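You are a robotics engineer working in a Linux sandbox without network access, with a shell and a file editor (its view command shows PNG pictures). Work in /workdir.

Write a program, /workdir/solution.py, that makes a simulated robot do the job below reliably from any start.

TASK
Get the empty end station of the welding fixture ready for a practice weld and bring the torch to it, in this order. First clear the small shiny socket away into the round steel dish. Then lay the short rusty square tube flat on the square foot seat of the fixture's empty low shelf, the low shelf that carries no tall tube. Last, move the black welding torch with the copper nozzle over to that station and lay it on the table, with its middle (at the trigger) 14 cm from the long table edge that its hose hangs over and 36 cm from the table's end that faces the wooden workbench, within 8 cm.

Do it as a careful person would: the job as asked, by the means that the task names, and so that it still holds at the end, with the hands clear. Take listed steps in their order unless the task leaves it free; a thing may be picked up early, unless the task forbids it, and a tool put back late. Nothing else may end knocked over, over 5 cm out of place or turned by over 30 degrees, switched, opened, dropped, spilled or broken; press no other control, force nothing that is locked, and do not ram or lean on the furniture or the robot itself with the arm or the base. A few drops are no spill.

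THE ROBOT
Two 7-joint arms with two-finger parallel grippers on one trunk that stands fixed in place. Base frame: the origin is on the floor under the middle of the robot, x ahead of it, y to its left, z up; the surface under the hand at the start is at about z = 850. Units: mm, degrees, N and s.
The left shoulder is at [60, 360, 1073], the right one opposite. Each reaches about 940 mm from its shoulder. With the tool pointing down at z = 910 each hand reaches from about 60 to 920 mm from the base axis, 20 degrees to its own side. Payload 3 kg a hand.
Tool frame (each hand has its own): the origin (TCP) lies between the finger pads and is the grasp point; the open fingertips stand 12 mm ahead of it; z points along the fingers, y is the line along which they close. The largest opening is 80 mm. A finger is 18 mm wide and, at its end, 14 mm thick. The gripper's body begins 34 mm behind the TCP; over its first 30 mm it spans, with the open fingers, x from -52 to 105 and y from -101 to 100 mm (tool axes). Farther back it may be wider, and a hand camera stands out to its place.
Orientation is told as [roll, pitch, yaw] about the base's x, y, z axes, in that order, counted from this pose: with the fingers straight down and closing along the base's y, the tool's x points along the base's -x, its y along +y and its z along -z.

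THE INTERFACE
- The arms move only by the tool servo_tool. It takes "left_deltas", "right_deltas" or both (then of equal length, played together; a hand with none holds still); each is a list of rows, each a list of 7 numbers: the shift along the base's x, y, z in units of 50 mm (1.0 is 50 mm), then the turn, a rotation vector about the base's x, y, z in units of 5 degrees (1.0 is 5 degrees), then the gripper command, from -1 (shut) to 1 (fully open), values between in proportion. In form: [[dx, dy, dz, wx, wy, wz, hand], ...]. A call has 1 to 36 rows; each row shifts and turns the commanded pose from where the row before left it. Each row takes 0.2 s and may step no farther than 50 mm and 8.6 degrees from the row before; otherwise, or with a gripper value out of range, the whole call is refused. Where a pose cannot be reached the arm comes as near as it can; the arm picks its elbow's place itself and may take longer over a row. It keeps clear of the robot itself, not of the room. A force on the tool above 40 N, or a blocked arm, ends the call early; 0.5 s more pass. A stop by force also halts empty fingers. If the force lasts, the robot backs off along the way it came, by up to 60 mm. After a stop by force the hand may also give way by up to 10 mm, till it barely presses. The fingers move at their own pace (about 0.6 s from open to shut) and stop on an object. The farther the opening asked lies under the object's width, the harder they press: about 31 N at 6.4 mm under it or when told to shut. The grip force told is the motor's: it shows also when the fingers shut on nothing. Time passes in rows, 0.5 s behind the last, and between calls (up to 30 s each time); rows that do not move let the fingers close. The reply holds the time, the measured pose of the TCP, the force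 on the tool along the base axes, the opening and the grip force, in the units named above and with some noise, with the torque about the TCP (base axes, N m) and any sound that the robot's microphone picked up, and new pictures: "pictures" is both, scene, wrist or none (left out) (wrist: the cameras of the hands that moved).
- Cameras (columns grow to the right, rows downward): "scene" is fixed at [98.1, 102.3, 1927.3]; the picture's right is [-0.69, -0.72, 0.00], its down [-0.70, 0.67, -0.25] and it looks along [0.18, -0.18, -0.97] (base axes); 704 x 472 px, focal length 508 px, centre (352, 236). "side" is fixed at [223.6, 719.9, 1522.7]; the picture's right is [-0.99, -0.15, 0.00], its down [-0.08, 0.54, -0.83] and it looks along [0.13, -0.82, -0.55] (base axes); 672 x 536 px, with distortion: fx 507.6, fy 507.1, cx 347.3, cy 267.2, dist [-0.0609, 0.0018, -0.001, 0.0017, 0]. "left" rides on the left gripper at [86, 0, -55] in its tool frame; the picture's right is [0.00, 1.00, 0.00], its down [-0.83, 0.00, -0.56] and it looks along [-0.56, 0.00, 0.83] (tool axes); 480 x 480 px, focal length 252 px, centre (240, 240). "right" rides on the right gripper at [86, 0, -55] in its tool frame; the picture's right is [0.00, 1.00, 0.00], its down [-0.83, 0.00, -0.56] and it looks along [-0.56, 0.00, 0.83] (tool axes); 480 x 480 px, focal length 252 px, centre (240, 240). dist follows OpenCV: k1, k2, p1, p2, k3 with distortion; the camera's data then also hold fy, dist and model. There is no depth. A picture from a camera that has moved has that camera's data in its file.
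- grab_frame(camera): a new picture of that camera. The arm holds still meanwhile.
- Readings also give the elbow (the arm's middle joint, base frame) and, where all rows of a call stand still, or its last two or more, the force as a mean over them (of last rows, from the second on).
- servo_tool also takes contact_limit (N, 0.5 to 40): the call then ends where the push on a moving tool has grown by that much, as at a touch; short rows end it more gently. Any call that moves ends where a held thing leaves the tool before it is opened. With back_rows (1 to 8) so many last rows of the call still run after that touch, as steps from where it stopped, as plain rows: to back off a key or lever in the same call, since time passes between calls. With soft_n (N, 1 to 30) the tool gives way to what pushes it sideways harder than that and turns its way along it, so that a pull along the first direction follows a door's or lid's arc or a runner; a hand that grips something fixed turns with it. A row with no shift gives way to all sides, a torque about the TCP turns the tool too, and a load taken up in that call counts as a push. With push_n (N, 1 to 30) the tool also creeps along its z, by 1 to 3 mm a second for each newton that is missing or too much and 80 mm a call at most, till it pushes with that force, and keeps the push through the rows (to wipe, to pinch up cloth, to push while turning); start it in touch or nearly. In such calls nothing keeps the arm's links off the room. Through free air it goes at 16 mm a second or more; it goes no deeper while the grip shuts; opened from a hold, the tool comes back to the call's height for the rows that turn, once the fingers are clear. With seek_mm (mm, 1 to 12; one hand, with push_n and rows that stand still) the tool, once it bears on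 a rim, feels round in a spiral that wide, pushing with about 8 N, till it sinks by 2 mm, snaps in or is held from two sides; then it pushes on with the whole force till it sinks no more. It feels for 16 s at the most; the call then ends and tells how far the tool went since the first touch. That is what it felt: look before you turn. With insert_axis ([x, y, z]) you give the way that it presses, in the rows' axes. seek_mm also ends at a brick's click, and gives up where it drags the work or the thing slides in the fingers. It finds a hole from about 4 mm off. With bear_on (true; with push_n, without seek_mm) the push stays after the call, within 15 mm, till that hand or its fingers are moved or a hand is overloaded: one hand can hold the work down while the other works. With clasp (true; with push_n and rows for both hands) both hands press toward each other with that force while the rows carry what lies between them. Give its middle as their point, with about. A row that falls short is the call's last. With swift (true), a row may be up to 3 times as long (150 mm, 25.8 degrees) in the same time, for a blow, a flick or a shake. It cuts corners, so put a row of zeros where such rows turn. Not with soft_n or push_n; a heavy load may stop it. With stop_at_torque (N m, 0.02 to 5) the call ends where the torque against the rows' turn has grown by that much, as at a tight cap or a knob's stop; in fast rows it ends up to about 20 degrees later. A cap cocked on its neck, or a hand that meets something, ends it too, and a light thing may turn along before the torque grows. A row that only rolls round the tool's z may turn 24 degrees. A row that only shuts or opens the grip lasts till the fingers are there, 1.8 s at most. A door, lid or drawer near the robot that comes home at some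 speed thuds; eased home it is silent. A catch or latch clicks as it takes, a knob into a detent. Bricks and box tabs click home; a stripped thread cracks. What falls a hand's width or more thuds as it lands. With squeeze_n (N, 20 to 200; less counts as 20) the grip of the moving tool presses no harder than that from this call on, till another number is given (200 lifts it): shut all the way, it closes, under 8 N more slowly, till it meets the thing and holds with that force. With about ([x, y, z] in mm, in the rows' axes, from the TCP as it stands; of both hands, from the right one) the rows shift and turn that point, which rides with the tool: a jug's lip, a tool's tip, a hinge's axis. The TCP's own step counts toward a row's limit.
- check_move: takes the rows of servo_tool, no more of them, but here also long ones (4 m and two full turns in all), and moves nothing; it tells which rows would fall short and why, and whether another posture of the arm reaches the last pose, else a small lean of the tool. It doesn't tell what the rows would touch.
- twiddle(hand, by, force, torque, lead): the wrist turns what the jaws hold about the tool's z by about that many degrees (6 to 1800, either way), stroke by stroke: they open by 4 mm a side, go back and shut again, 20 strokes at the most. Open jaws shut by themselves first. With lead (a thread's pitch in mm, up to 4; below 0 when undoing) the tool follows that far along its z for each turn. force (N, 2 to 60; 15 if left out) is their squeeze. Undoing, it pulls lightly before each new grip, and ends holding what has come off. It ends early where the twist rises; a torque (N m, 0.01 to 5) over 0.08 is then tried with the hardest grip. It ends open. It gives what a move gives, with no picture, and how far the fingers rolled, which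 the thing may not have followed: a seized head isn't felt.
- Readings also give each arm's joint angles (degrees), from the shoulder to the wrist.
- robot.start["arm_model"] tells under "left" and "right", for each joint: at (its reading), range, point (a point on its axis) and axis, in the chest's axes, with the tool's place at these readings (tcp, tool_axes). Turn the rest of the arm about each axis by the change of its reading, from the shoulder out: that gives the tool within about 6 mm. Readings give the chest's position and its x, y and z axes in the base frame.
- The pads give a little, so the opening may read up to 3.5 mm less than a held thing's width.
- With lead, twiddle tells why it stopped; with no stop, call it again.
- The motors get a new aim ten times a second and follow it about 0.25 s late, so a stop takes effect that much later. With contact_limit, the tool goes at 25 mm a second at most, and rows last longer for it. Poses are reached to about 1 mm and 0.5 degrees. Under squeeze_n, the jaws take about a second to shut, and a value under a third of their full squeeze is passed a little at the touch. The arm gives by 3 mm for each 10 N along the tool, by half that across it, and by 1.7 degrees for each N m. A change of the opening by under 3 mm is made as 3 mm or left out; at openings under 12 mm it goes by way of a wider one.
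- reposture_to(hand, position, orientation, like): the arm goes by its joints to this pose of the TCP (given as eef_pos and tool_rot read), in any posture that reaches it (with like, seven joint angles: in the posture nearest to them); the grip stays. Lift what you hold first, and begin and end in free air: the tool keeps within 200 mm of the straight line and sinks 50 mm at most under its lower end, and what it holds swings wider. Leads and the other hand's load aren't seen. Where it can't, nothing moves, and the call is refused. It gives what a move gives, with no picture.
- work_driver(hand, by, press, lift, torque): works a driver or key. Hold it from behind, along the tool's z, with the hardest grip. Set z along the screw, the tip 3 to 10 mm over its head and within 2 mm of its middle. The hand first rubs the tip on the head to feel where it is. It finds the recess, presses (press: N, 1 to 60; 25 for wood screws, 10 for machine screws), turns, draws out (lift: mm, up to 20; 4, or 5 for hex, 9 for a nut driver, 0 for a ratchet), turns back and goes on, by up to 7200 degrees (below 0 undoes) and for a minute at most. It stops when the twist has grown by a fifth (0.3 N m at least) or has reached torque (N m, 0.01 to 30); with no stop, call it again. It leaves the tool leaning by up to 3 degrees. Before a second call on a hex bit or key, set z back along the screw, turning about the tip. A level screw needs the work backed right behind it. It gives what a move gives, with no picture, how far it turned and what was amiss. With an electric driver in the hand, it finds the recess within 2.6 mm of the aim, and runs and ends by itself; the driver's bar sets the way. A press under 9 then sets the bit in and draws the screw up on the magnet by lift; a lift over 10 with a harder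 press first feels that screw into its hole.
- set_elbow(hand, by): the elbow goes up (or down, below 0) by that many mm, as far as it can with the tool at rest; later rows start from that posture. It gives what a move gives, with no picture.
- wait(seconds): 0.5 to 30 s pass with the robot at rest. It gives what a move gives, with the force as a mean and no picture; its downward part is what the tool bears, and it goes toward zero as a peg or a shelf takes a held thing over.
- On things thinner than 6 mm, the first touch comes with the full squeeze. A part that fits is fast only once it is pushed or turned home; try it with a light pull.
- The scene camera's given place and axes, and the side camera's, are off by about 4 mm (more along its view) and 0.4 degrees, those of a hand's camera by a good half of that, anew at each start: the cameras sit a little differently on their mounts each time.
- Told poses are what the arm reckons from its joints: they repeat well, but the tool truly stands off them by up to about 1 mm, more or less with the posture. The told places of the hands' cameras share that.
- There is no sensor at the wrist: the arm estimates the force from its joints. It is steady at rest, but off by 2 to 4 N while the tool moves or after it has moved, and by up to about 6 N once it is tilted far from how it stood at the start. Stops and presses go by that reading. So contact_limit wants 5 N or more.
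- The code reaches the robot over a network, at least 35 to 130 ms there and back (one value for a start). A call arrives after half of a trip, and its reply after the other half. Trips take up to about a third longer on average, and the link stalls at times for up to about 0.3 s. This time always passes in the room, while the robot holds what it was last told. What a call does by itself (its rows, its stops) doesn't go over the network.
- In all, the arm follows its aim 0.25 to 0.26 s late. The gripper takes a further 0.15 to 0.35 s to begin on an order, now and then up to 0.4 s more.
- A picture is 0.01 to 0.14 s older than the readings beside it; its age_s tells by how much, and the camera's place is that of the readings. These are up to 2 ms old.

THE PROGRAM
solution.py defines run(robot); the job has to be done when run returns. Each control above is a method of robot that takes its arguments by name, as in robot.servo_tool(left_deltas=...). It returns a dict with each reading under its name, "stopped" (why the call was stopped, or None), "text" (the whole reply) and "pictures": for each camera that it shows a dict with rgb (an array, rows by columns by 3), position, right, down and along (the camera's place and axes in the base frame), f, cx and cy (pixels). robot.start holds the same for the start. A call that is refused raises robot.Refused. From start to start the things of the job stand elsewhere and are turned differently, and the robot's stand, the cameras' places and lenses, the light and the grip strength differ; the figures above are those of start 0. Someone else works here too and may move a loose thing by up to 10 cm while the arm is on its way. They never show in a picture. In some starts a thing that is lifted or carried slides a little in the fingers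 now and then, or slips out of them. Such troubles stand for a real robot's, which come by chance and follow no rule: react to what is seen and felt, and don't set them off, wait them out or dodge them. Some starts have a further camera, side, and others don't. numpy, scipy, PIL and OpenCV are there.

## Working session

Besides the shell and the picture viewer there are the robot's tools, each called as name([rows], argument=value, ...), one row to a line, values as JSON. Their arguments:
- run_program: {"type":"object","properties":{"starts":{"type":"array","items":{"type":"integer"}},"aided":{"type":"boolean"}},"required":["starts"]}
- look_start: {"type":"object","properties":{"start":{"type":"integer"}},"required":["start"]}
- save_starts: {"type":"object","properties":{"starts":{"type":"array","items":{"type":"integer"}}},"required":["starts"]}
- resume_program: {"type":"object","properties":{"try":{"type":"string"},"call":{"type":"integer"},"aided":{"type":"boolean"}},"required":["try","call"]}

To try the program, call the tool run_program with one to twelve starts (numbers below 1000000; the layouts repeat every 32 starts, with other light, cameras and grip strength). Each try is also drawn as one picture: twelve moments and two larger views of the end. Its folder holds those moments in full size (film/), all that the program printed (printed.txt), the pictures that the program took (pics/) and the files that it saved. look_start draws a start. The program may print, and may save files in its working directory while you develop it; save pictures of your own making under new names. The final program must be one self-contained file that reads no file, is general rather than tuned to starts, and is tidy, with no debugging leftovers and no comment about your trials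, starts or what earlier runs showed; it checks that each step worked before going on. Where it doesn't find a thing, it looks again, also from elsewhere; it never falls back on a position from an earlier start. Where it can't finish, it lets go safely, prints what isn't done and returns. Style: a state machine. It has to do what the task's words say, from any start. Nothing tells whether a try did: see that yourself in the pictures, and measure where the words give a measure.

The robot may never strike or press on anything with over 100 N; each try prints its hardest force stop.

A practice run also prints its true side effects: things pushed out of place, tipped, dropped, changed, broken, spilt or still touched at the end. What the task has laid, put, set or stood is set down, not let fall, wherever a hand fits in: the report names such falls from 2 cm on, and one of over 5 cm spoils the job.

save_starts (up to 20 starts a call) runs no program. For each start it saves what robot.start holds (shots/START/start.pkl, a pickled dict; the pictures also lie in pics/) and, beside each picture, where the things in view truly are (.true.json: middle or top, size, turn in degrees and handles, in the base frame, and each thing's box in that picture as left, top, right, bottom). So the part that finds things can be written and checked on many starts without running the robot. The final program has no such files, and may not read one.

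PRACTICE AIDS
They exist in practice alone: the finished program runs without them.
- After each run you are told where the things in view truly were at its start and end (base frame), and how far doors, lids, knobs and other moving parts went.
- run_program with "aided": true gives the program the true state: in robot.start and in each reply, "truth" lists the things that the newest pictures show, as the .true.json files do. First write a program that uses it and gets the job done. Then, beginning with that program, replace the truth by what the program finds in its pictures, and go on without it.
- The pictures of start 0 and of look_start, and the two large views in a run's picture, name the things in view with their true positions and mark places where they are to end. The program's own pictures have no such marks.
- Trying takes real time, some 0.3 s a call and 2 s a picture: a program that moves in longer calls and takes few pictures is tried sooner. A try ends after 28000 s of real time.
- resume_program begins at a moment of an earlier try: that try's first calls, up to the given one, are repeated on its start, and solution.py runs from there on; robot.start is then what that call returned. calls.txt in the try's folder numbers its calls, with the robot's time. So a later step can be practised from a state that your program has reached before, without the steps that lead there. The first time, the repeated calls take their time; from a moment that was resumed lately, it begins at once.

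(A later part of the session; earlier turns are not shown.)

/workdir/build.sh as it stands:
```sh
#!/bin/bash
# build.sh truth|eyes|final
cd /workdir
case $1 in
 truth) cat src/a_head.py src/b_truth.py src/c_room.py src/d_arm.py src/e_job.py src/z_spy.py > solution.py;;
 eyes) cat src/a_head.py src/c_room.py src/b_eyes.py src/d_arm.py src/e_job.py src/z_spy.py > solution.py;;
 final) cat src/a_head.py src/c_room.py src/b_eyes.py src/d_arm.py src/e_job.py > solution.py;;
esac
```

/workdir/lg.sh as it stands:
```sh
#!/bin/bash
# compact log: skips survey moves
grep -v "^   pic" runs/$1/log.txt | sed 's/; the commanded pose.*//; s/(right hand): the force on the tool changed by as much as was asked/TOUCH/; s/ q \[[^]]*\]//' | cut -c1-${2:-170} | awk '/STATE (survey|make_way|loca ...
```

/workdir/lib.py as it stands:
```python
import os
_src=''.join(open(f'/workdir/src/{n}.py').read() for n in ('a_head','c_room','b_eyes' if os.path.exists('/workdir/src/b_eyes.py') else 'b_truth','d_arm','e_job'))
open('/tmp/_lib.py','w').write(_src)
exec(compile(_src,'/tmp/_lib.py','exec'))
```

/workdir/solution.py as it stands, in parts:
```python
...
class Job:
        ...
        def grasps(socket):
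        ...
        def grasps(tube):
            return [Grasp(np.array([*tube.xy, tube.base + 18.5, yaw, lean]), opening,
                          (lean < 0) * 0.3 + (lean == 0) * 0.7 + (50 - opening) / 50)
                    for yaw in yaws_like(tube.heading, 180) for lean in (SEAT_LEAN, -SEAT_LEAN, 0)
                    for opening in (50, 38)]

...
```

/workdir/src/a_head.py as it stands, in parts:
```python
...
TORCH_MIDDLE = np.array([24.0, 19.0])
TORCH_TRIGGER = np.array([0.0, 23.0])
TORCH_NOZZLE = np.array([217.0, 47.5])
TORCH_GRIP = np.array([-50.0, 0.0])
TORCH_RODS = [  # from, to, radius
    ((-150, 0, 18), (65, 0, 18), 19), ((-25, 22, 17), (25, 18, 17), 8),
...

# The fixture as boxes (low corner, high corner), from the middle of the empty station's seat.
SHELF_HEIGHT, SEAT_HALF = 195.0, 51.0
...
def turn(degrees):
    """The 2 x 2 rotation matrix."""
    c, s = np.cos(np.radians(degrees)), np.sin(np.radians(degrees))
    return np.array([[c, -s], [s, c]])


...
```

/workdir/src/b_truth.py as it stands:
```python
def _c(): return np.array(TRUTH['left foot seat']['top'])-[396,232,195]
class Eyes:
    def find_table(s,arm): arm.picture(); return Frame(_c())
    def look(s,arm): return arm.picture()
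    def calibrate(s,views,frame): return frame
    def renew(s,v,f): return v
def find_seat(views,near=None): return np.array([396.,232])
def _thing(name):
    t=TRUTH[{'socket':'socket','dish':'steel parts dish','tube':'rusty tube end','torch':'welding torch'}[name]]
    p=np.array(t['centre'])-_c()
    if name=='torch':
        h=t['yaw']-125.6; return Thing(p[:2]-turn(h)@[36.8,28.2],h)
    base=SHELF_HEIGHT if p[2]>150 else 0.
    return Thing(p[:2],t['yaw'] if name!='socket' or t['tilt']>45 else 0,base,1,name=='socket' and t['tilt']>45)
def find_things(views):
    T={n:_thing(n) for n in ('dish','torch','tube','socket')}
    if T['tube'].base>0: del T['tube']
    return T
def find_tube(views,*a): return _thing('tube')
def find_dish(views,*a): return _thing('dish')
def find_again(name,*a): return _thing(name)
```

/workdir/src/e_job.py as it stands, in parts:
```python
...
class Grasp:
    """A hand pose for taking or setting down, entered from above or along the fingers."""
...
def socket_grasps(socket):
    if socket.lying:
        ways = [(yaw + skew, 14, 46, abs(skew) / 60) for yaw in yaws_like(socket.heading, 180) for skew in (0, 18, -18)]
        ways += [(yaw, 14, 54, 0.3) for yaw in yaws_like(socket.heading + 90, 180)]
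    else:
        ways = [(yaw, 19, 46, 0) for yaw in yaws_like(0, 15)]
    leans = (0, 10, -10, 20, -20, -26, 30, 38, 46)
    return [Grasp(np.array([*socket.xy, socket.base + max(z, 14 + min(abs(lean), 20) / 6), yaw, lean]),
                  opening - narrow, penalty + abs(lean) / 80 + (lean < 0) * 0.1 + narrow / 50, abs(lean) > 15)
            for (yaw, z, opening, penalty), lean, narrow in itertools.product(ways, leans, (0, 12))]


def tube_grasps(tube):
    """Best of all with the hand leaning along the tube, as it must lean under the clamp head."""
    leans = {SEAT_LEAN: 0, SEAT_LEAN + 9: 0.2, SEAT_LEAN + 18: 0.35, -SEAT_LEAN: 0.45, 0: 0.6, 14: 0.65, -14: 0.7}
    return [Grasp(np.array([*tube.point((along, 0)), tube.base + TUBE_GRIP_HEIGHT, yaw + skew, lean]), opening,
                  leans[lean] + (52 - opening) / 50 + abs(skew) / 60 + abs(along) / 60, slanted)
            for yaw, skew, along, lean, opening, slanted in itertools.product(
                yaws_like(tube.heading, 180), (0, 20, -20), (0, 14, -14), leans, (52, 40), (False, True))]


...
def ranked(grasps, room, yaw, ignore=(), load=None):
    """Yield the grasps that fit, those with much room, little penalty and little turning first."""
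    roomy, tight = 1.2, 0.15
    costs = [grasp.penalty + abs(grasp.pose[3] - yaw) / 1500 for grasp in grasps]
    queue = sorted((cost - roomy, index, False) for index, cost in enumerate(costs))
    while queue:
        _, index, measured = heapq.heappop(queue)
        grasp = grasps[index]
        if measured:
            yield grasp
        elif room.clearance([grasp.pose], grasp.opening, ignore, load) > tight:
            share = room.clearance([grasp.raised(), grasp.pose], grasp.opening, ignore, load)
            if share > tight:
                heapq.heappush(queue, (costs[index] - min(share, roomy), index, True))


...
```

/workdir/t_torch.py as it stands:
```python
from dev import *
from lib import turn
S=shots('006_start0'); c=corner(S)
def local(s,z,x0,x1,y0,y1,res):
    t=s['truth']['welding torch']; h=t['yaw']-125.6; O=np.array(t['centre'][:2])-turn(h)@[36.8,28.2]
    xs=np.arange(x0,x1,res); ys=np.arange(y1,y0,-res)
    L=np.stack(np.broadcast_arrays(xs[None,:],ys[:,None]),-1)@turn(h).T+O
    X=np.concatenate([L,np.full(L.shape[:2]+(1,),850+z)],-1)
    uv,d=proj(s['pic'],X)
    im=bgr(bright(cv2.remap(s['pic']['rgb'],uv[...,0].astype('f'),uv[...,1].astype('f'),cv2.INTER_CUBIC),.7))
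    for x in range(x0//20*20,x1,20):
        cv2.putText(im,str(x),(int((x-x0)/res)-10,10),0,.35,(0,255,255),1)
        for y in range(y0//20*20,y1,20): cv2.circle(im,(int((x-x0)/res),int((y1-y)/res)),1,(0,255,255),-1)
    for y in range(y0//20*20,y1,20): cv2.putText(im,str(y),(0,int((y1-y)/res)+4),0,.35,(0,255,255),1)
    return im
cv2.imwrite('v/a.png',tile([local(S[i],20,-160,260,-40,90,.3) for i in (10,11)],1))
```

View /workdir/v/a.png

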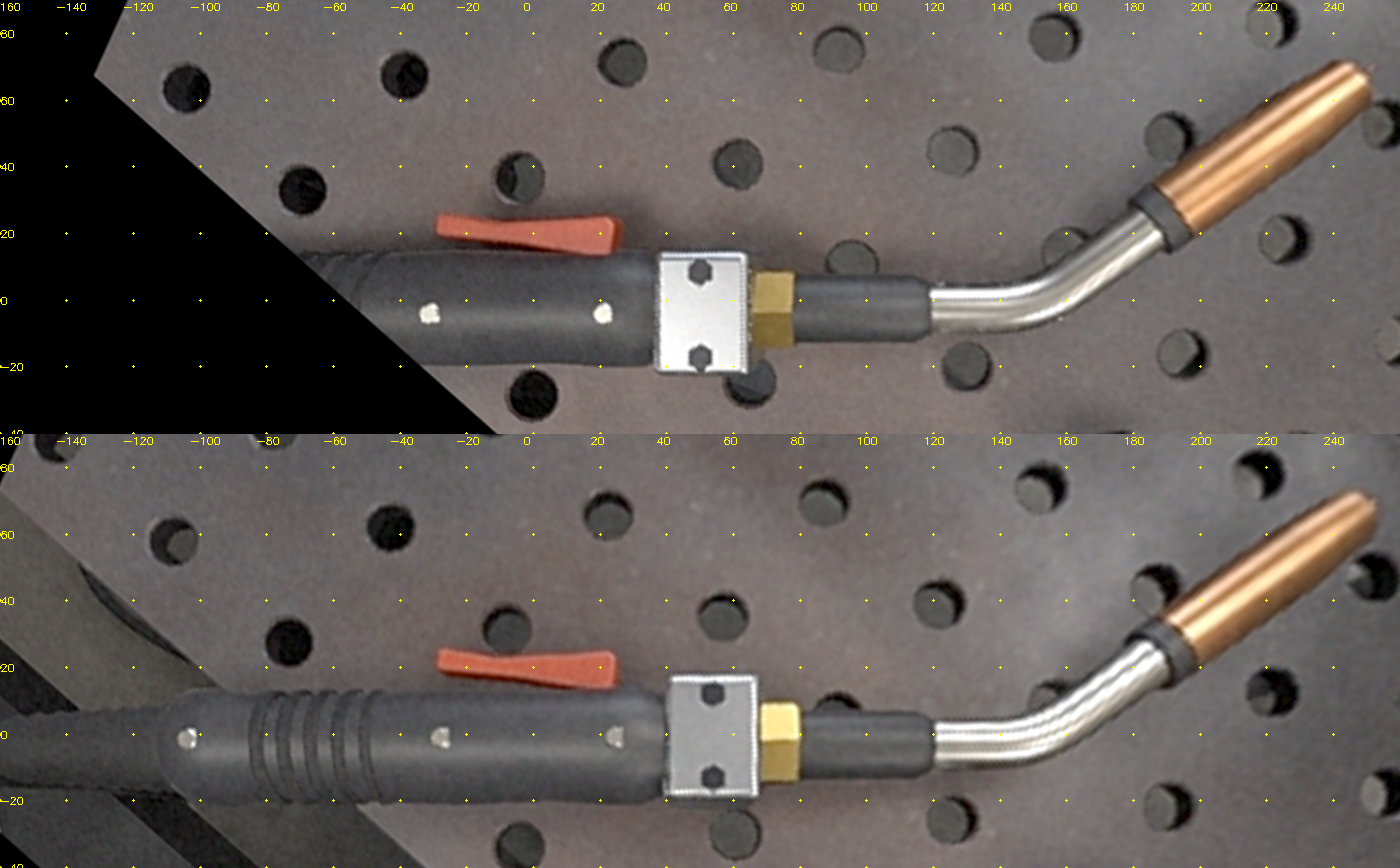

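```bash
cd /workdir && python - <<'EOF'
p='src/a_head.py'; s=open(p).read()
a=s.index("TORCH_RODS"); b=s.index("# The fixture as boxes")
s=s[:a]+"""TORCH_RODS = [  # from, to, radius: handle, trigger, sleeve, neck, bend, nozzle
    ((-150, 0, 18), (52, 0, 18), 19), ((-25, 23, 17), (22, 22, 17), 7), ((66, 0, 19), (112, 0, 19), 11),
    ((112, 0, 20), (148, 0, 21), 7), ((148, 0, 21), (188, 27, 22), 7), ((194, 31, 22), (240, 64, 22), 11)]

"""+s[b:]
s=s.replace("TORCH_TRIGGER = np.array([0.0, 23.0])","TORCH_TRIGGER = np.array([0.0, 22.5])").replace("[217.0, 47.5]","[220.0, 50.0]")
open(p,'w').write(s)
p='src/e_job.py'; s=open(p).read()
a=s.index("    leans = (0, 10, -10, 20"); b=s.index("def tube_grasps")
s=s[:a]+"""    grasps = []
    for (yaw, z, opening, penalty), lean, narrow, aside in itertools.product(
            ways, (0, 10, -10, 20, -20, -26, 30, 38, 46), (0, 12), (0, 4, -4)):
        xy = socket.xy + turn(yaw) @ [aside, 0]
        pose = np.array([*xy, socket.base + max(z, 14 + min(abs(lean), 20) / 6), yaw, lean])
        penalty += abs(lean) / 80 + (lean < 0) * 0.1 + narrow / 50 + abs(aside) / 14
        grasps.append(Grasp(pose, opening - narrow, penalty, abs(lean) > 15))
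    return grasps


"""+s[b:]
open(p,'w').write(s)
EOF
sed -i 's/36.8,28.2/36.8,30.7/g' src/b_truth.py cover.py t_torch.py
(python cover.py socket 1 > /tmp/c1.txt 2>&1 & python cover.py tube 1 > /tmp/c2.txt 2>&1; wait); cat /tmp/c1.txt; echo; cat /tmp/c2.txt
```

```text
3 2 [287. 355.] 0 room 0.32 (array([-15.,   0.]), 46, False) 3.4s
10 2 [298. 163.] 0 room 0.34 (array([  0., -26.]), 46, True) 4.1s
24 0 [138. 369.] 0 room 0.42 (array([60.,  0.]), 46, False) 2.4s
31 0 [242. 333.] 0 room 0.19 (array([90.,  0.]), 46, False) 2.8s
0 {-20.0: 2, -10.0: 1, 0.0: 25, 10.0: 3, 20.0: 1}
1 {-26.0: 3, -20.0: 8, -10.0: 5, 0.0: 71, 10.0: 5, 20.0: 4}

6 3 [263. 299.] -105 room 0.26 (array([75., 27.]), 52, False) 0.9s
9 0 [175. 229.] -150 room 1.10 (array([30.,  0.]), 52, False) 0.2s
15 0 [173. 282.] -104 room 1.19 (array([76., 36.]), 52, True) 0.1s
19 0 [131. 260.] -166 room 1.11 (array([14.,  0.]), 52, False) 0.5s
20 0 [201. 323.] 140 room 1.07 (array([-40.,   0.]), 52, False) 0.8s
23 3 [101. 368.] 157 room 0.47 (array([157.,  27.]), 40, False) 0.9s
24 0 [ 23. 288.] -61 room 1.03 (array([119.,  45.]), 52, True) 0.3s
26 3 [180. 376.] -18 room 0.16 (array([182.,  27.]), 40, False) 1.0s
0 {0.0: 3, 27.0: 27, 36.0: 1, 45.0: 1}
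1 {-27.0: 5, -14.0: 1, 0.0: 6, 14.0: 1, 27.0: 78, 36.0: 4, 45.0: 1}
```

```bash
cd /workdir && python - <<'EOF'
p='src/e_job.py'; s=open(p).read()
s=s.replace("queue = sorted((cost - roomy, index, False)","queue = sorted((cost - 2 * roomy ** 0.5, index, False)")
s=s.replace("(costs[index] - min(share, roomy), index, True)","(costs[index] - 2 * min(share, roomy) ** 0.5, index, True)")
s=s.replace("(0, 10, -10, 20, -20, -26, 30, 38, 46)","(0, 7, -7, 14, -14, 21, -21, -26, 30, 38, 46)")
open(p,'w').write(s)
EOF
(python cover.py socket 1 > /tmp/c1.txt 2>&1 & python cover.py tube 1 > /tmp/c2.txt 2>&1; wait); cat /tmp/c1.txt; echo; cat /tmp/c2.txt; ./build.sh truth
```

```text
3 2 [287. 355.] 0 room 0.32 (array([-15.,   0.]), 46, False) 6.1s
10 2 [298. 163.] 0 room 0.31 (array([  0., -21.]), 46, True) 3.9s
20 3 [ 79. 137.] 0 room 0.46 (array([-45.,   7.]), 46, False) 2.3s
24 0 [138. 369.] 0 room 0.42 (array([60.,  0.]), 46, False) 2.7s
31 0 [242. 333.] 0 room 0.24 (array([75.,  7.]), 46, False) 3.2s
31 3 [290. 354.] 0 room 0.40 (array([15.,  7.]), 46, False) 3.6s
0 {-21.0: 1, -14.0: 1, 0.0: 24, 7.0: 3, 14.0: 2, 21.0: 1}
1 {-26.0: 3, -21.0: 6, -14.0: 5, -7.0: 2, 0.0: 70, 7.0: 6, 14.0: 1, 21.0: 3}

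6 3 [263. 299.] -105 room 0.26 (array([75., 27.]), 52, False) 1.3s
9 0 [175. 229.] -150 room 1.10 (array([30.,  0.]), 52, False) 0.3s
15 0 [173. 282.] -104 room 1.19 (array([76., 36.]), 52, True) 0.2s
19 0 [131. 260.] -166 room 1.11 (array([14.,  0.]), 52, False) 0.3s
20 0 [201. 323.] 140 room 1.07 (array([-40.,   0.]), 52, False) 0.9s
23 3 [101. 368.] 157 room 0.47 (array([157.,  27.]), 40, False) 1.1s
24 0 [ 23. 288.] -61 room 1.03 (array([119.,  45.]), 52, True) 0.3s
26 3 [180. 376.] -18 room 0.16 (array([182.,  27.]), 40, False) 1.1s
0 {0.0: 3, 27.0: 27, 36.0: 1, 45.0: 1}
1 {-27.0: 5, -14.0: 1, 0.0: 6, 14.0: 1, 27.0: 78, 36.0: 4, 45.0: 1}
```

run_program(starts=[4,41,56,63,47,39,35,44], aided=true)

```text
start 4: the program ran to its end; ended at 251 s after 162 calls; force stops 0; side effects: none; picture: runs/007_start4/film.png
truly, at the start (base frame, mm): socket middle [586.0, -159.0, 864.0], turned 99.0 degrees; steel parts dish middle [431.0, -256.0, 871.0], turned 73.0 degrees; rusty tube end middle [571.0, -60.0, 863.0], turned 121.0 degrees; left foot seat top [746.0, -118.0, 1045.0], turned 90.0 degrees; welding torch middle [463.0, 154.0, 868.0], turned 90.0 degrees; welding table rear corner top [485.0, -140.0, 850.0], turned 90.0 degrees; left clamp lever middle [771.0, -297.0, 1381.0], turned to -0.0 degrees (shut 0.0, open 58.0); middle clamp bar middle [786.0, 162.0, 1182.0], turned to 0.0 degrees (shut -1.0, open 82.0); mitred upright middle [746.0, 419.0, 1299.0], turned -90.0 degrees; welding fixture middle [763.0, 152.0, 1156.0], turned 90.0 degrees; foot plate middle [741.0, 426.0, 1048.0], turned 90.0 degrees; torch trigger middle [430.0, 171.0, 867.0], slid to -0.0 (shut 0.0, open 5.0); middle clamp lever middle [922.0, 162.0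, 1168.0], turned to -0.0 degrees (shut 0.0, open 58.0); gas nozzle middle [621.0, 64.0, 872.0], turned 90.0 degrees
truly, at the end (base frame, mm): socket middle [431.0, -256.0, 878.0], turned 100.0 degrees; steel parts dish middle [431.0, -256.0, 871.0], turned 73.0 degrees; rusty tube end middle [746.0, -118.0, 1058.0], turned 180.0 degrees; left foot seat top [746.0, -118.0, 1045.0], turned 90.0 degrees; welding torch middle [491.0, 7.0, 868.0], turned 73.0 degrees; welding table rear corner top [485.0, -140.0, 850.0], turned 90.0 degrees; torch trigger middle [464.0, 32.0, 868.0], slid to -0.0 (shut 0.0, open 5.0); gas nozzle middle [617.0, -124.0, 868.0], turned 73.0 degrees; knurled table bolt middle [725.0, -25.0, 862.0], turned 90.0 degrees; welding fixture middle [763.0, 152.0, 1156.0], turned 90.0 degrees; middle clamp bar middle [786.0, 162.0, 1182.0], turned to -0.0 degrees (shut -1.0, open 82.0); knurled table bolt middle [825.0, -75.0, 862.0], turned 90.0 degrees; left clamp lever middle [771.0, -297.0, 1381.0], turned to 0.0 degrees (shut 0.0, open 58.0)
truly, parts that move: left clamp lever turns from 0 (shut) to 58 (open) degrees: -0 at the start, -0 to -0 on the way, 0 at the end; middle clamp bar turns from -1 (shut) to 82 (open) degrees: 0 at the start, 0 to 0 on the way, -0 at the end; torch trigger slides from 0 (shut) to 5 (open) mm: -0 at the start, -0 to -0 on the way, -0 at the end; middle clamp lever turns from 0 (shut) to 58 (open) degrees: -0 at the start, -0 to -0 on the way, -0 at the end
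Done.

start 41: the program ran to its end; ended at 331 s after 219 calls; force stops 0; side effects: none; picture: runs/007_start41/film.png
truly, at the start (base frame, mm): socket middle [361.0, -159.0, 864.0], turned 27.0 degrees; steel parts dish middle [429.0, -436.0, 871.0], turned -86.0 degrees; rusty tube end middle [425.0, -271.0, 863.0], turned -150.0 degrees; left foot seat top [646.0, -268.0, 1045.0], turned 90.0 degrees; welding torch middle [349.0, -22.0, 868.0], turned 77.0 degrees; welding table rear corner top [385.0, -290.0, 850.0], turned 90.0 degrees; middle clamp bar middle [686.0, 12.0, 1182.0], turned to 0.0 degrees (shut -1.0, open 82.0); welding fixture middle [663.0, 2.0, 1156.0], turned 90.0 degrees; mitred upright middle [646.0, 269.0, 1299.0], turned -90.0 degrees; left clamp bar middle [687.0, -312.0, 1381.0], turned to 0.0 degrees (shut -1.0, open 82.0); middle clamp lever middle [822.0, 12.0, 1168.0], turned to -0.0 degrees (shut 0.0, open 58.0); gas nozzle middle [482.0, -145.0, 872.0], turned 77.0 degrees; foot plate middle [641.0, 276.0, 1048.0], turned 90.0 degrees; torch trigger middle [320.0, 2.0, 867.0], slid to -0.0 (shut 0.0, open 5.0)
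truly, at the end (base frame, mm): socket middle [429.0, -436.0, 878.0], turned 30.0 degrees; steel parts dish middle [429.0, -436.0, 871.0], turned -86.0 degrees; rusty tube end middle [647.0, -267.0, 1058.0], turned 0.0 degrees; left foot seat top [646.0, -268.0, 1045.0], turned 90.0 degrees; welding torch middle [390.0, -144.0, 868.0], turned 74.0 degrees; welding table rear corner top [385.0, -290.0, 850.0], turned 90.0 degrees; torch trigger middle [362.0, -118.0, 868.0], slid to -0.0 (shut 0.0, open 5.0); gas nozzle middle [516.0, -273.0, 868.0], turned 74.0 degrees; knurled table bolt middle [625.0, -175.0, 862.0], turned 90.0 degrees; welding fixture middle [663.0, 2.0, 1156.0], turned 90.0 degrees; middle clamp bar middle [686.0, 12.0, 1182.0], turned to -0.0 degrees (shut -1.0, open 82.0); left clamp bar middle [687.0, -312.0, 1381.0], turned to -0.0 degrees (shut -1.0, open 82.0); knurled table bolt middle [725.0, -225.0, 862.0], turned 90.0 degrees
truly, parts that move: middle clamp bar turns from -1 (shut) to 82 (open) degrees: 0 at the start, 0 to 0 on the way, -0 at the end; left clamp bar turns from -1 (shut) to 82 (open) degrees: 0 at the start, 0 to 0 on the way, -0 at the end; middle clamp lever turns from 0 (shut) to 58 (open) degrees: -0 at the start, -0 to -0 on the way, -0 at the end; torch trigger slides from 0 (shut) to 5 (open) mm: -0 at the start, -0 to -0 on the way, -0 at the end
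pick_socket: the socket is not between the fingers
Done.

start 56: the program ran to its end; ended at 273 s after 158 calls; force stops 0; side effects: none; picture: runs/007_start56/film.png
truly, at the start (base frame, mm): socket middle [388.0, -131.0, 864.0], turned -171.0 degrees; steel parts dish middle [394.0, -433.0, 871.0], turned -174.0 degrees; rusty tube end middle [273.0, -212.0, 863.0], turned -61.0 degrees; left foot seat top [646.0, -268.0, 1045.0], turned 90.0 degrees; welding torch middle [349.0, -20.0, 868.0], turned 77.0 degrees; welding table rear corner top [385.0, -290.0, 850.0], turned 90.0 degrees; middle clamp bar middle [686.0, 12.0, 1182.0], turned to 0.0 degrees (shut -1.0, open 82.0); welding fixture middle [663.0, 2.0, 1156.0], turned 90.0 degrees; middle clamp lever middle [822.0, 12.0, 1168.0], turned to -0.0 degrees (shut 0.0, open 58.0); mitred upright middle [646.0, 269.0, 1299.0], turned -90.0 degrees; foot plate middle [641.0, 276.0, 1048.0], turned 90.0 degrees; gas nozzle middle [484.0, -142.0, 872.0], turned 77.0 degrees; knurled table bolt middle [625.0, 125.0, 862.0], turned 90.0 degrees; knurled table bolt middle [625.0, -175.0, 862.0], turned 90.0 degrees; torch trigger middle [320.0, 3.0, 867.0], slid to -0.0 (shut 0.0, open 5.0); knurled table bolt middle [725.0, 175.0, 862.0], turned 90.0 degrees
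truly, at the end (base frame, mm): socket middle [396.0, -428.0, 878.0], turned 180.0 degrees; steel parts dish middle [394.0, -433.0, 871.0], turned -174.0 degrees; rusty tube end middle [646.0, -268.0, 1058.0], turned 0.0 degrees; left foot seat top [646.0, -268.0, 1045.0], turned 90.0 degrees; welding torch middle [391.0, -143.0, 868.0], turned 74.0 degrees; welding table rear corner top [385.0, -290.0, 850.0], turned 90.0 degrees; torch trigger middle [363.0, -117.0, 868.0], slid to -0.0 (shut 0.0, open 5.0); gas nozzle middle [518.0, -272.0, 868.0], turned 74.0 degrees; knurled table bolt middle [625.0, -175.0, 862.0], turned 90.0 degrees; welding fixture middle [663.0, 2.0, 1156.0], turned 90.0 degrees; middle clamp bar middle [686.0, 12.0, 1182.0], turned to -0.0 degrees (shut -1.0, open 82.0); knurled table bolt middle [725.0, -225.0, 862.0], turned 90.0 degrees; crossbar middle [416.0, 589.0, 863.0], turned 177.0 degrees; crossbar middle [420.0, 617.0, 863.0], turned 177.0 degrees; crossbar middle [432.0, 646.0, 863.0], turned 177.0 degrees
truly, parts that move: middle clamp bar turns from -1 (shut) to 82 (open) degrees: 0 at the start, 0 to 0 on the way, -0 at the end; middle clamp lever turns from 0 (shut) to 58 (open) degrees: -0 at the start, -0 to -0 on the way, -0 at the end; torch trigger slides from 0 (shut) to 5 (open) mm: -0 at the start, -0 to -0 on the way, -0 at the end
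Done.

start 63: the program ran to its end; ended at 399 s after 273 calls; force stops 2, the hardest at 40 N; side effects: none; picture: runs/007_start63/film.png
truly, at the start (base frame, mm): socket middle [492.0, -17.0, 864.0], turned -1.0 degrees; steel parts dish middle [375.0, -200.0, 871.0], turned -10.0 degrees; rusty tube end middle [378.0, -67.0, 863.0], turned 39.0 degrees; left foot seat top [646.0, -118.0, 1045.0], turned 90.0 degrees; welding torch middle [350.0, 130.0, 868.0], turned 77.0 degrees; welding table rear corner top [385.0, -140.0, 850.0], turned 90.0 degrees; left push clamp plunger middle [639.0, -170.0, 1336.0], slid to 12.1 (shut -1.0, open 14.0); left push clamp lever middle [679.0, -186.0, 1336.0], turned to 98.0 degrees (shut 0.0, open 98.0); left clamp lever middle [671.0, -296.0, 1381.0], turned to -0.0 degrees (shut 0.0, open 58.0); left clamp bar middle [687.0, -162.0, 1381.0], turned to 0.0 degrees (shut -1.0, open 82.0); middle clamp bar middle [686.0, 162.0, 1182.0], turned to 0.0 degrees (shut -1.0, open 82.0); mitred upright middle [646.0, 419.0, 1299.0], turned -90.0 degrees; welding fixture middle [663.0, 152.0, 1156.0], turned 90.0 degrees; foot plate middle [641.0, 426.0, 1048.0], turned 90.0 degrees; middle clamp lever middle [822.0, 162.0, 1168.0], turned to -0.0 degrees (shut 0.0, open 58.0); knurled table bolt middle [625.0, 275.0, 862.0], turned 90.0 degrees
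truly, at the end (base frame, mm): socket middle [375.0, -200.0, 878.0], turned 2.0 degrees; steel parts dish middle [375.0, -200.0, 871.0], turned -10.0 degrees; rusty tube end middle [645.0, -117.0, 1058.0], turned 180.0 degrees; left foot seat top [646.0, -118.0, 1045.0], turned 90.0 degrees; welding torch middle [390.0, 5.0, 868.0], turned 73.0 degrees; welding table rear corner top [385.0, -140.0, 850.0], turned 90.0 degrees; torch trigger middle [362.0, 31.0, 868.0], slid to -0.0 (shut 0.0, open 5.0); gas nozzle middle [515.0, -126.0, 868.0], turned 73.0 degrees; knurled table bolt middle [625.0, -25.0, 862.0], turned 90.0 degrees; left push clamp plunger middle [639.0, -170.0, 1336.0], slid to 12.1 (shut -1.0, open 14.0); welding fixture middle [663.0, 152.0, 1156.0], turned 90.0 degrees; mitred upright middle [646.0, 419.0, 1298.0], turned -90.0 degrees; left push clamp lever middle [679.0, -186.0, 1336.0], turned to 98.0 degrees (shut 0.0, open 98.0); middle clamp bar middle [686.0, 162.0, 1182.0], turned to -0.0 degrees (shut -1.0, open 82.0); left clamp bar middle [687.0, -162.0, 1381.0], turned to -0.0 degrees (shut -1.0, open 82.0); knurled table bolt middle [725.0, -75.0, 862.0], turned 90.0 degrees
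truly, parts that move: left push clamp plunger slides from -1 (shut) to 14 (open) mm: 12.1 at the start, 12.1 to 12.1 on the way, 12.1 at the end; left push clamp lever turns from 0 (shut) to 98 (open) degrees: 98 at the start, 98 to 98 on the way, 98 at the end; left clamp lever turns from 0 (shut) to 58 (open) degrees: -0 at the start, -0 to -0 on the way, 0 at the end; left clamp bar turns from -1 (shut) to 82 (open) degrees: 0 at the start, 0 to 0 on the way, -0 at the end; middle clamp bar turns from -1 (shut) to 82 (open) degrees: 0 at the start, 0 to 0 on the way, -0 at the end; middle clamp lever turns from 0 (shut) to 58 (open) degrees: -0 at the start, -0 to -0 on the way, -0 at the end; torch trigger slides from 0 (shut) to 5 (open) mm: -0 at the start, -0 to -0 on the way, -0 at the end
pick_socket: the move was stopped (stopped in row 4 (right hand): the force on the tool passed its limit at 40 N (the readings are from after the stop); the commanded pose is now the measured one)
pick_socket: the move was stopped (stopped in row 4 (right hand): the force on the tool passed its limit at 40 N (the readings are from after the stop); the commanded pose is now the measured one)
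pick_socket: the move was stopped (stopped in row 6 (right hand): the held thing left the tool; the commanded pose is now the measured one)
pick_tube: the move was stopped (stopped in row 6 (right hand): the held thing left the tool; the commanded pose is now the measured one)
Done.

start 47: the program ran to its end; ended at 335 s after 219 calls; force stops 0; side effects: none; picture: runs/007_start47/film.png
truly, at the start (base frame, mm): socket middle [410.0, -15.0, 864.0], turned -106.0 degrees; steel parts dish middle [445.0, -229.0, 871.0], turned -80.0 degrees; rusty tube end middle [473.0, -18.0, 863.0], turned -104.0 degrees; left foot seat top [696.0, -68.0, 1045.0], turned 90.0 degrees; welding torch middle [413.0, 204.0, 868.0], turned 90.0 degrees; welding table rear corner top [435.0, -90.0, 850.0], turned 90.0 degrees; middle clamp bar middle [736.0, 212.0, 1182.0], turned to 0.0 degrees (shut -1.0, open 82.0); welding fixture middle [713.0, 202.0, 1156.0], turned 90.0 degrees; middle clamp lever middle [872.0, 212.0, 1168.0], turned to -0.0 degrees (shut 0.0, open 58.0); left clamp lever middle [721.0, -247.0, 1381.0], turned to -0.0 degrees (shut 0.0, open 58.0); mitred upright middle [696.0, 469.0, 1299.0], turned -90.0 degrees; foot plate middle [691.0, 476.0, 1048.0], turned 90.0 degrees; gas nozzle middle [571.0, 114.0, 872.0], turned 90.0 degrees; knurled table bolt middle [675.0, 325.0, 862.0], turned 90.0 degrees; knurled table bolt middle [675.0, 25.0, 862.0], turned 90.0 degrees; knurled table bolt middle [775.0, 375.0, 862.0], turned 90.0 degrees
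truly, at the end (base frame, mm): socket middle [445.0, -226.0, 878.0], turned -112.0 degrees; steel parts dish middle [445.0, -229.0, 871.0], turned -80.0 degrees; rusty tube end middle [696.0, -68.0, 1058.0], turned 0.0 degrees; left foot seat top [696.0, -68.0, 1045.0], turned 90.0 degrees; welding torch middle [440.0, 58.0, 868.0], turned 74.0 degrees; welding table rear corner top [435.0, -90.0, 850.0], turned 90.0 degrees; torch trigger middle [413.0, 83.0, 868.0], slid to -0.0 (shut 0.0, open 5.0); gas nozzle middle [567.0, -72.0, 868.0], turned 74.0 degrees; knurled table bolt middle [675.0, 25.0, 862.0], turned 90.0 degrees; welding fixture middle [713.0, 202.0, 1156.0], turned 90.0 degrees; middle clamp bar middle [736.0, 212.0, 1182.0], turned to -0.0 degrees (shut -1.0, open 82.0); mitred upright middle [696.0, 469.0, 1299.0], turned -90.0 degrees; knurled table bolt middle [775.0, -25.0, 862.0], turned 90.0 degrees
truly, parts that move: middle clamp bar turns from -1 (shut) to 82 (open) degrees: 0 at the start, 0 to 0 on the way, -0 at the end; middle clamp lever turns from 0 (shut) to 58 (open) degrees: -0 at the start, -0 to -0 on the way, -0 at the end; left clamp lever turns from 0 (shut) to 58 (open) degrees: -0 at the start, -0 to -0 on the way, 0 at the end; torch trigger slides from 0 (shut) to 5 (open) mm: -0 at the start, -0 to -0 on the way, -0 at the end
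place_socket: the move was stopped (stopped in row 13 (right hand): the held thing left the tool; the commanded pose is now the measured one)
place_tube: the move was stopped (stopped in row 6 (right hand): the held thing left the tool; the commanded pose is now the measured one)
pick_tube: the move was stopped (stopped in row 6 (right hand): the held thing left the tool; the commanded pose is now the measured one)
Done.

start 39: the program ran to its end; ended at 126 s after 103 calls; force stops 0; side effects: socket is still touched; picture: runs/007_start39/film.png
truly, at the start (base frame, mm): socket middle [490.0, -141.0, 864.0], turned 127.0 degrees; steel parts dish middle [345.0, -190.0, 871.0], turned -92.0 degrees; rusty tube end middle [378.0, 50.0, 863.0], turned -39.0 degrees; left foot seat top [646.0, -18.0, 1045.0], turned 90.0 degrees; welding torch middle [355.0, 237.0, 868.0], turned 81.0 degrees; welding table rear corner top [385.0, -40.0, 850.0], turned 90.0 degrees; middle clamp bar middle [686.0, 262.0, 1182.0], turned to 0.0 degrees (shut -1.0, open 82.0); left clamp bar middle [687.0, -62.0, 1381.0], turned to 0.0 degrees (shut -1.0, open 82.0); welding fixture middle [663.0, 252.0, 1156.0], turned 90.0 degrees; mitred upright middle [646.0, 519.0, 1299.0], turned -90.0 degrees; middle clamp lever middle [822.0, 262.0, 1168.0], turned to -0.0 degrees (shut 0.0, open 58.0)
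truly, at the end (base frame, mm): socket middle [491.0, -139.0, 864.0], turned 150.0 degrees; steel parts dish middle [346.0, -189.0, 871.0], turned -92.0 degrees; rusty tube end middle [378.0, 50.0, 863.0], turned -39.0 degrees; left foot seat top [646.0, -18.0, 1045.0], turned 90.0 degrees; welding torch middle [355.0, 237.0, 868.0], turned 81.0 degrees; welding table rear corner top [385.0, -40.0, 850.0], turned 90.0 degrees; knurled table bolt middle [625.0, 75.0, 862.0], turned 90.0 degrees; gas nozzle middle [497.0, 125.0, 872.0], turned 81.0 degrees; knurled table bolt middle [725.0, 25.0, 862.0], turned 90.0 degrees; mitred upright middle [646.0, 519.0, 1299.0], turned -90.0 degrees; foot plate middle [641.0, 526.0, 1048.0], turned 90.0 degrees; torch trigger middle [325.0, 259.0, 867.0], slid to -0.0 (shut 0.0, open 5.0); welding fixture middle [663.0, 252.0, 1156.0], turned 90.0 degrees
truly, parts that move: middle clamp bar turns from -1 (shut) to 82 (open) degrees: 0 at the start, 0 to 0 on the way, 0 at the end; left clamp bar turns from -1 (shut) to 82 (open) degrees: 0 at the start, 0 to 0 on the way, 0 at the end; middle clamp lever turns from 0 (shut) to 58 (open) degrees: -0 at the start, -0 to -0 on the way, -0 at the end; torch trigger slides from 0 (shut) to 5 (open) mm: -0 at the start, -0 to -0 on the way, -0 at the end
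place_socket: something lies under the socket
place_socket: something lies under the socket
place_socket: something lies under the socket
place_socket: something lies under the socket
place_socket: something lies under the socket
place_socket: something lies under the socket
place_socket keeps failing
give_up: something lies under the socket
Not done: the socket is not seen in the dish; the tube is not seen on the seat; the torch is not seen at the station

start 35: the program ran to its end; ended at 252 s after 163 calls; force stops 0; side effects: none; picture: runs/007_start35/film.png
truly, at the start (base frame, mm): socket middle [513.0, 36.0, 864.0], turned 28.0 degrees; steel parts dish middle [448.0, -240.0, 871.0], turned 4.0 degrees; rusty tube end middle [329.0, -75.0, 863.0], turned 157.0 degrees; left foot seat top [696.0, -68.0, 1045.0], turned 90.0 degrees; welding torch middle [413.0, 204.0, 868.0], turned 90.0 degrees; welding table rear corner top [435.0, -90.0, 850.0], turned 90.0 degrees; left push clamp lever middle [729.0, -136.0, 1336.0], turned to 98.0 degrees (shut 0.0, open 98.0); middle clamp bar middle [736.0, 212.0, 1182.0], turned to 0.0 degrees (shut -1.0, open 82.0); left clamp bar middle [737.0, -112.0, 1381.0], turned to 0.0 degrees (shut -1.0, open 82.0); mitred upright middle [696.0, 469.0, 1299.0], turned -90.0 degrees; welding fixture middle [713.0, 202.0, 1156.0], turned 90.0 degrees; foot plate middle [691.0, 476.0, 1048.0], turned 90.0 degrees; middle clamp lever middle [872.0, 212.0, 1168.0], turned to -0.0 degrees (shut 0.0, open 58.0); torch trigger middle [380.0, 221.0, 867.0], slid to -0.0 (shut 0.0, open 5.0)
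truly, at the end (base frame, mm): socket middle [447.0, -240.0, 878.0], turned 28.0 degrees; steel parts dish middle [448.0, -240.0, 871.0], turned 4.0 degrees; rusty tube end middle [696.0, -68.0, 1058.0], turned 0.0 degrees; left foot seat top [696.0, -68.0, 1045.0], turned 90.0 degrees; welding torch middle [441.0, 56.0, 868.0], turned 73.0 degrees; welding table rear corner top [435.0, -90.0, 850.0], turned 90.0 degrees; torch trigger middle [414.0, 82.0, 868.0], slid to -0.0 (shut 0.0, open 5.0); gas nozzle middle [566.0, -76.0, 868.0], turned 73.0 degrees; knurled table bolt middle [675.0, 25.0, 862.0], turned 90.0 degrees; welding fixture middle [713.0, 202.0, 1156.0], turned 90.0 degrees; left push clamp lever middle [729.0, -136.0, 1336.0], turned to 98.0 degrees (shut 0.0, open 98.0); middle clamp bar middle [736.0, 212.0, 1182.0], turned to -0.0 degrees (shut -1.0, open 82.0); mitred upright middle [696.0, 469.0, 1299.0], turned -90.0 degrees; left clamp bar middle [737.0, -112.0, 1381.0], turned to 0.0 degrees (shut -1.0, open 82.0); knurled table bolt middle [775.0, -25.0, 862.0], turned 90.0 degrees
truly, parts that move: left push clamp lever turns from 0 (shut) to 98 (open) degrees: 98 at the start, 98 to 98 on the way, 98 at the end; middle clamp bar turns from -1 (shut) to 82 (open) degrees: 0 at the start, 0 to 0 on the way, -0 at the end; left clamp bar turns from -1 (shut) to 82 (open) degrees: 0 at the start, 0 to 0 on the way, 0 at the end; middle clamp lever turns from 0 (shut) to 58 (open) degrees: -0 at the start, -0 to -0 on the way, -0 at the end; torch trigger slides from 0 (shut) to 5 (open) mm: -0 at the start, -0 to -0 on the way, -0 at the end
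Done.

start 44: the program ran to its end; ended at 382 s after 255 calls; force stops 0; side effects: none; picture: runs/007_start44/film.png
truly, at the start (base frame, mm): socket middle [557.0, -22.0, 864.0], turned -148.0 degrees; steel parts dish middle [450.0, -261.0, 871.0], turned 128.0 degrees; rusty tube end middle [405.0, -105.0, 863.0], turned 96.0 degrees; left foot seat top [746.0, -118.0, 1045.0], turned 90.0 degrees; welding torch middle [463.0, 154.0, 868.0], turned 90.0 degrees; welding table rear corner top [485.0, -140.0, 850.0], turned 90.0 degrees; left push clamp lever middle [779.0, -186.0, 1336.0], turned to 98.0 degrees (shut 0.0, open 98.0); middle clamp bar middle [786.0, 162.0, 1182.0], turned to 0.0 degrees (shut -1.0, open 82.0); mitred upright middle [746.0, 419.0, 1299.0], turned -90.0 degrees; welding fixture middle [763.0, 152.0, 1156.0], turned 90.0 degrees; torch trigger middle [430.0, 171.0, 867.0], slid to -0.0 (shut 0.0, open 5.0); foot plate middle [741.0, 426.0, 1048.0], turned 90.0 degrees; gas nozzle middle [621.0, 65.0, 872.0], turned 90.0 degrees
truly, at the end (base frame, mm): socket middle [451.0, -261.0, 878.0], turned -158.0 degrees; steel parts dish middle [450.0, -261.0, 871.0], turned 128.0 degrees; rusty tube end middle [752.0, -118.0, 1058.0], turned 0.0 degrees; left foot seat top [746.0, -118.0, 1045.0], turned 90.0 degrees; welding torch middle [491.0, 7.0, 868.0], turned 74.0 degrees; welding table rear corner top [485.0, -140.0, 850.0], turned 90.0 degrees; torch trigger middle [463.0, 32.0, 868.0], slid to -0.0 (shut 0.0, open 5.0); gas nozzle middle [618.0, -123.0, 868.0], turned 74.0 degrees; knurled table bolt middle [725.0, -25.0, 862.0], turned 90.0 degrees; welding fixture middle [763.0, 152.0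, 1156.0], turned 90.0 degrees; left push clamp lever middle [779.0, -186.0, 1336.0], turned to 98.0 degrees (shut 0.0, open 98.0); middle clamp bar middle [786.0, 162.0, 1182.0], turned to -0.0 degrees (shut -1.0, open 82.0); knurled table bolt middle [825.0, -75.0, 862.0], turned 90.0 degrees
truly, parts that move: left push clamp lever turns from 0 (shut) to 98 (open) degrees: 98 at the start, 98 to 98 on the way, 98 at the end; middle clamp bar turns from -1 (shut) to 82 (open) degrees: 0 at the start, 0 to 0 on the way, -0 at the end; torch trigger slides from 0 (shut) to 5 (open) mm: -0 at the start, -0 to -0 on the way, -0 at the end; middle clamp lever turns from 0 (shut) to 58 (open) degrees: -0 at the start, -0 to -0 on the way, -0 at the end
pick_socket: the socket is not between the fingers
place_tube: the move was stopped (stopped in row 5 (right hand): the held thing left the tool; the commanded pose is now the measured one)
place_tube: the move was stopped (stopped in row 25 (right hand): the held thing left the tool; the commanded pose is now the measured one)
Done.
```

```bash
cd /workdir; ./lg.sh 007_start63 150 | grep -v "cpu" | sed -n 1,75p
```

```text
      truth so [492.0, -17.0, 864.0] -1.0 0
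      truth di [375.0, -200.0, 871.0] -10.0 0
      truth tu [378.0, -67.0, 863.0] 39.0 0
      truth to [350.0, 130.0, 868.0] 77.0 89
STATE make_way
STATE locate_table
STATE locate_seat
STATE calibrate
STATE survey
STATE pick_socket
   39 63.6 r [464.1, -239.9, 1069.4] [0.4, 10.9, 0.3] w 56.0 F [0.6, 1.2, -1.2]  
   40 64.8 r [416.1, -239.9, 1069.2] [-0.3, 10.9, 0.2] w 56.0 F [2.0, 0.8, -0.1]  
   41 69.0 r [415.7, -21.1, 1070.0] [0.0, 7.2, 75.0] w 56.0 F [1.0, 0.1, -0.1]  
   42 71.1 r [416.3, -20.9, 910.2] [0.1, 6.7, 74.9] w 56.0 F [0.9, 0.6, 1.2]  
   43 72.4 r [453.1, -20.1, 910.6] [-0.1, 6.9, 74.7] w 56.0 F [1.1, 0.9, -0.7] stopped in row 4 (right hand): the force on the tool passed its limit a
>>> pick_socket: the move was stopped (stopped in row 4 (right hand): the force on the tool passed its limit at 40 N (the readings are from after the 
STATE recover
STATE survey
STATE pick_socket
   63 102.6 r [464.0, -239.9, 1069.5] [0.2, 10.8, -0.1] w 56.0 F [-0.2, 0.1, -0.8]  
   64 103.9 r [416.2, -239.6, 1069.7] [-0.2, 10.7, -0.2] w 56.0 F [0.9, 0.6, -0.2]  
   65 108.1 r [415.9, -20.5, 1070.0] [-0.1, 7.2, 75.0] w 56.0 F [0.0, -0.1, -0.4]  
   66 110.2 r [415.8, -21.2, 910.9] [0.2, 6.9, 75.0] w 56.0 F [0.6, 0.4, 0.4]  
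   67 111.4 r [452.4, -20.6, 911.6] [-0.2, 6.8, 74.9] w 56.0 F [1.0, 0.3, -0.6] stopped in row 4 (right hand): the force on the tool passed its limit 
>>> pick_socket: the move was stopped (stopped in row 4 (right hand): the force on the tool passed its limit at 40 N (the readings are from after the 
STATE recover
STATE survey
      truth so [446.0, -84.0, 864.0] -3.0 0
STATE pick_socket
   86 134.0 r [464.5, -239.8, 1069.5] [-0.3, 11.1, 0.0] w 56.0 F [0.1, 0.6, -2.3]  
   87 135.9 r [454.8, -117.3, 1069.5] [-0.1, -0.1, 14.9] w 56.0 F [0.2, -0.2, -0.4]  
   88 137.7 r [454.9, -117.7, 955.5] [-0.1, -0.1, 14.8] w 56.0 F [0.4, 0.7, 1.4]  
   90 139.1 r [436.6, -50.8, 956.1] [0.2, 0.0, 15.1] w 56.0 F [1.0, -0.1, 0.0]  
   93 140.7 r [446.7, -83.7, 911.3] [0.3, 0.0, 15.1] w 56.0 F [0.3, 0.8, 1.4]  
   94 142.4 r [446.7, -83.8, 911.2] [0.3, 0.0, 15.1] w 46.0 F [0.1, 0.8, 1.3]  
   95 145.0 r [445.7, -83.9, 868.8] [-0.2, 0.0, 15.1] w 46.0 F [0.1, 0.8, 1.0]  
   97 146.8 r [445.8, -83.9, 868.9] [-0.2, 0.0, 15.1] w 18.5 F [0.1, 1.1, 0.8]  
      truth so [446.0, -85.0, 864.0] 16.0 0
   98 148.2 r [445.7, -84.1, 908.4] [-0.2, 0.0, 15.1] w 0.0 F [0.7, -0.2, -2.5] stopped in row 6 (right hand): the held thing left the tool
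>>> pick_socket: the move was stopped (stopped in row 6 (right hand): the held thing left the tool
STATE recover
   99 150.0 r [445.7, -84.1, 908.4] [-0.2, 0.0, 15.1] w 45.5 F [0.7, -0.1, -2.5]  
   100 151.7 r [445.8, -84.3, 950.3] [-0.2, 0.0, 15.1] w 45.5 F [0.8, 0.1, -1.1]  
STATE survey
STATE pick_socket
   118 171.1 r [464.0, -240.7, 1069.6] [0.0, 11.1, 0.2] w 55.5 F [0.8, 0.3, 0.1]  
   119 173.1 r [454.8, -118.9, 1069.5] [0.0, -0.1, 15.0] w 55.5 F [0.6, -1.3, -0.2]  
   120 174.8 r [455.6, -118.2, 956.3] [0.0, -0.1, 15.0] w 55.5 F [0.4, 1.1, 0.3]  
   122 176.2 r [436.8, -51.9, 956.0] [0.0, -0.1, 15.0] w 55.5 F [0.6, 0.3, -0.4]  
   125 177.8 r [446.2, -84.4, 910.8] [0.1, 0.0, 15.0] w 55.5 F [0.3, 0.9, 0.3]  
   126 179.3 r [446.2, -84.4, 911.0] [0.1, 0.0, 15.0] w 45.5 F [0.3, 1.0, 0.2]  
   127 181.9 r [446.1, -85.4, 869.3] [0.1, 0.0, 15.0] w 45.5 F [0.7, 1.1, 0.2]  
   129 183.7 r [446.1, -85.4, 869.2] [0.1, 0.0, 15.0] w 17.5 F [0.8, 1.2, 0.3]  
      truth so [446.0, -85.0, 906.0] 16.0 0
   130 185.4 r [446.2, -85.3, 910.8] [0.1, 0.0, 15.0] w 17.5 F [0.8, -0.6, -0.7]  
STATE place_socket
      truth so [375.0, -200.0, 945.0] 1.0 0
   132 187.9 r [374.9, -200.1, 950.2] [-0.2, 0.0, 0.1] w 17.5 F [1.2, 1.0, -0.5]  
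      truth so [375.0, -200.0, 894.0] 1.0 0
   134 190.1 r [375.1, -200.0, 898.9] [-0.2, 0.0, 0.1] w 17.5 F [0.1, -0.1, 1.0]  
      truth so [375.0, -200.0, 878.0] 1.0 0
   136 191.7 r [375.2, -200.1, 883.1] [-0.2, 0.1, 0.2] w 17.5 F [0.5, 0.3, 0.3] stopped in row 5 TOUCH
   137 193.5 r [375.3, -200.3, 883.1] [0.3, 0.2, 0.2] w 42.5 F [0.3, -0.3, -0.2]  
   138 195.0 r [374.3, -199.8, 925.0] [-0.2, 0.0, -0.3] w 42.5 F [0.3, -0.5, -1.3]  
STATE survey
STATE pick_tube
   155 213.2 r [464.4, -239.8, 1069.8] [-0.1, 11.0, -0.1] w 62.0 F [0.1, -0.5, -0.7]  
   156 215.1 r [355.5, -240.1, 1069.7] [-0.1, 10.9, -0.1] w 62.0 F [1.9, 0.4, -0.3]  
   157 218.3 r [356.3, -90.4, 1069.7] [-0.1, 27.0, 38.6] w 62.0 F [0.5, 0.5, -0.5]  
   158 220.2 r [355.8, -90.0, 930.8] [0.4, 27.1, 39.4] w 62.0 F [0.7, 1.1, -0.7]  
   159 221.4 r [396.6, -90.9, 931.1] [-0.1, 27.2, 39.1] w 62.0 F [-0.7, 1.1, -0.6]  
   161 222.8 r [356.4, -39.7, 955.7] [-0.3, 27.1, 38.5] w 62.0 F [1.4, 0.4, -2.2]  
   164 224.3 r [378.3, -67.4, 911.4] [0.2, 26.7, 39.2] w 62.0 F [0.5, 1.0, -0.8]  
   165 226.0 r [378.4, -67.4, 911.4] [0.2, 26.6, 39.2] w 52.0 F [0.5, 1.1, -0.9]  
   166 228.6 r [378.3, -66.6, 869.4] [-0.3, 26.9, 38.9] w 52.0 F [0.9, 0.5, 0.5]  
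```

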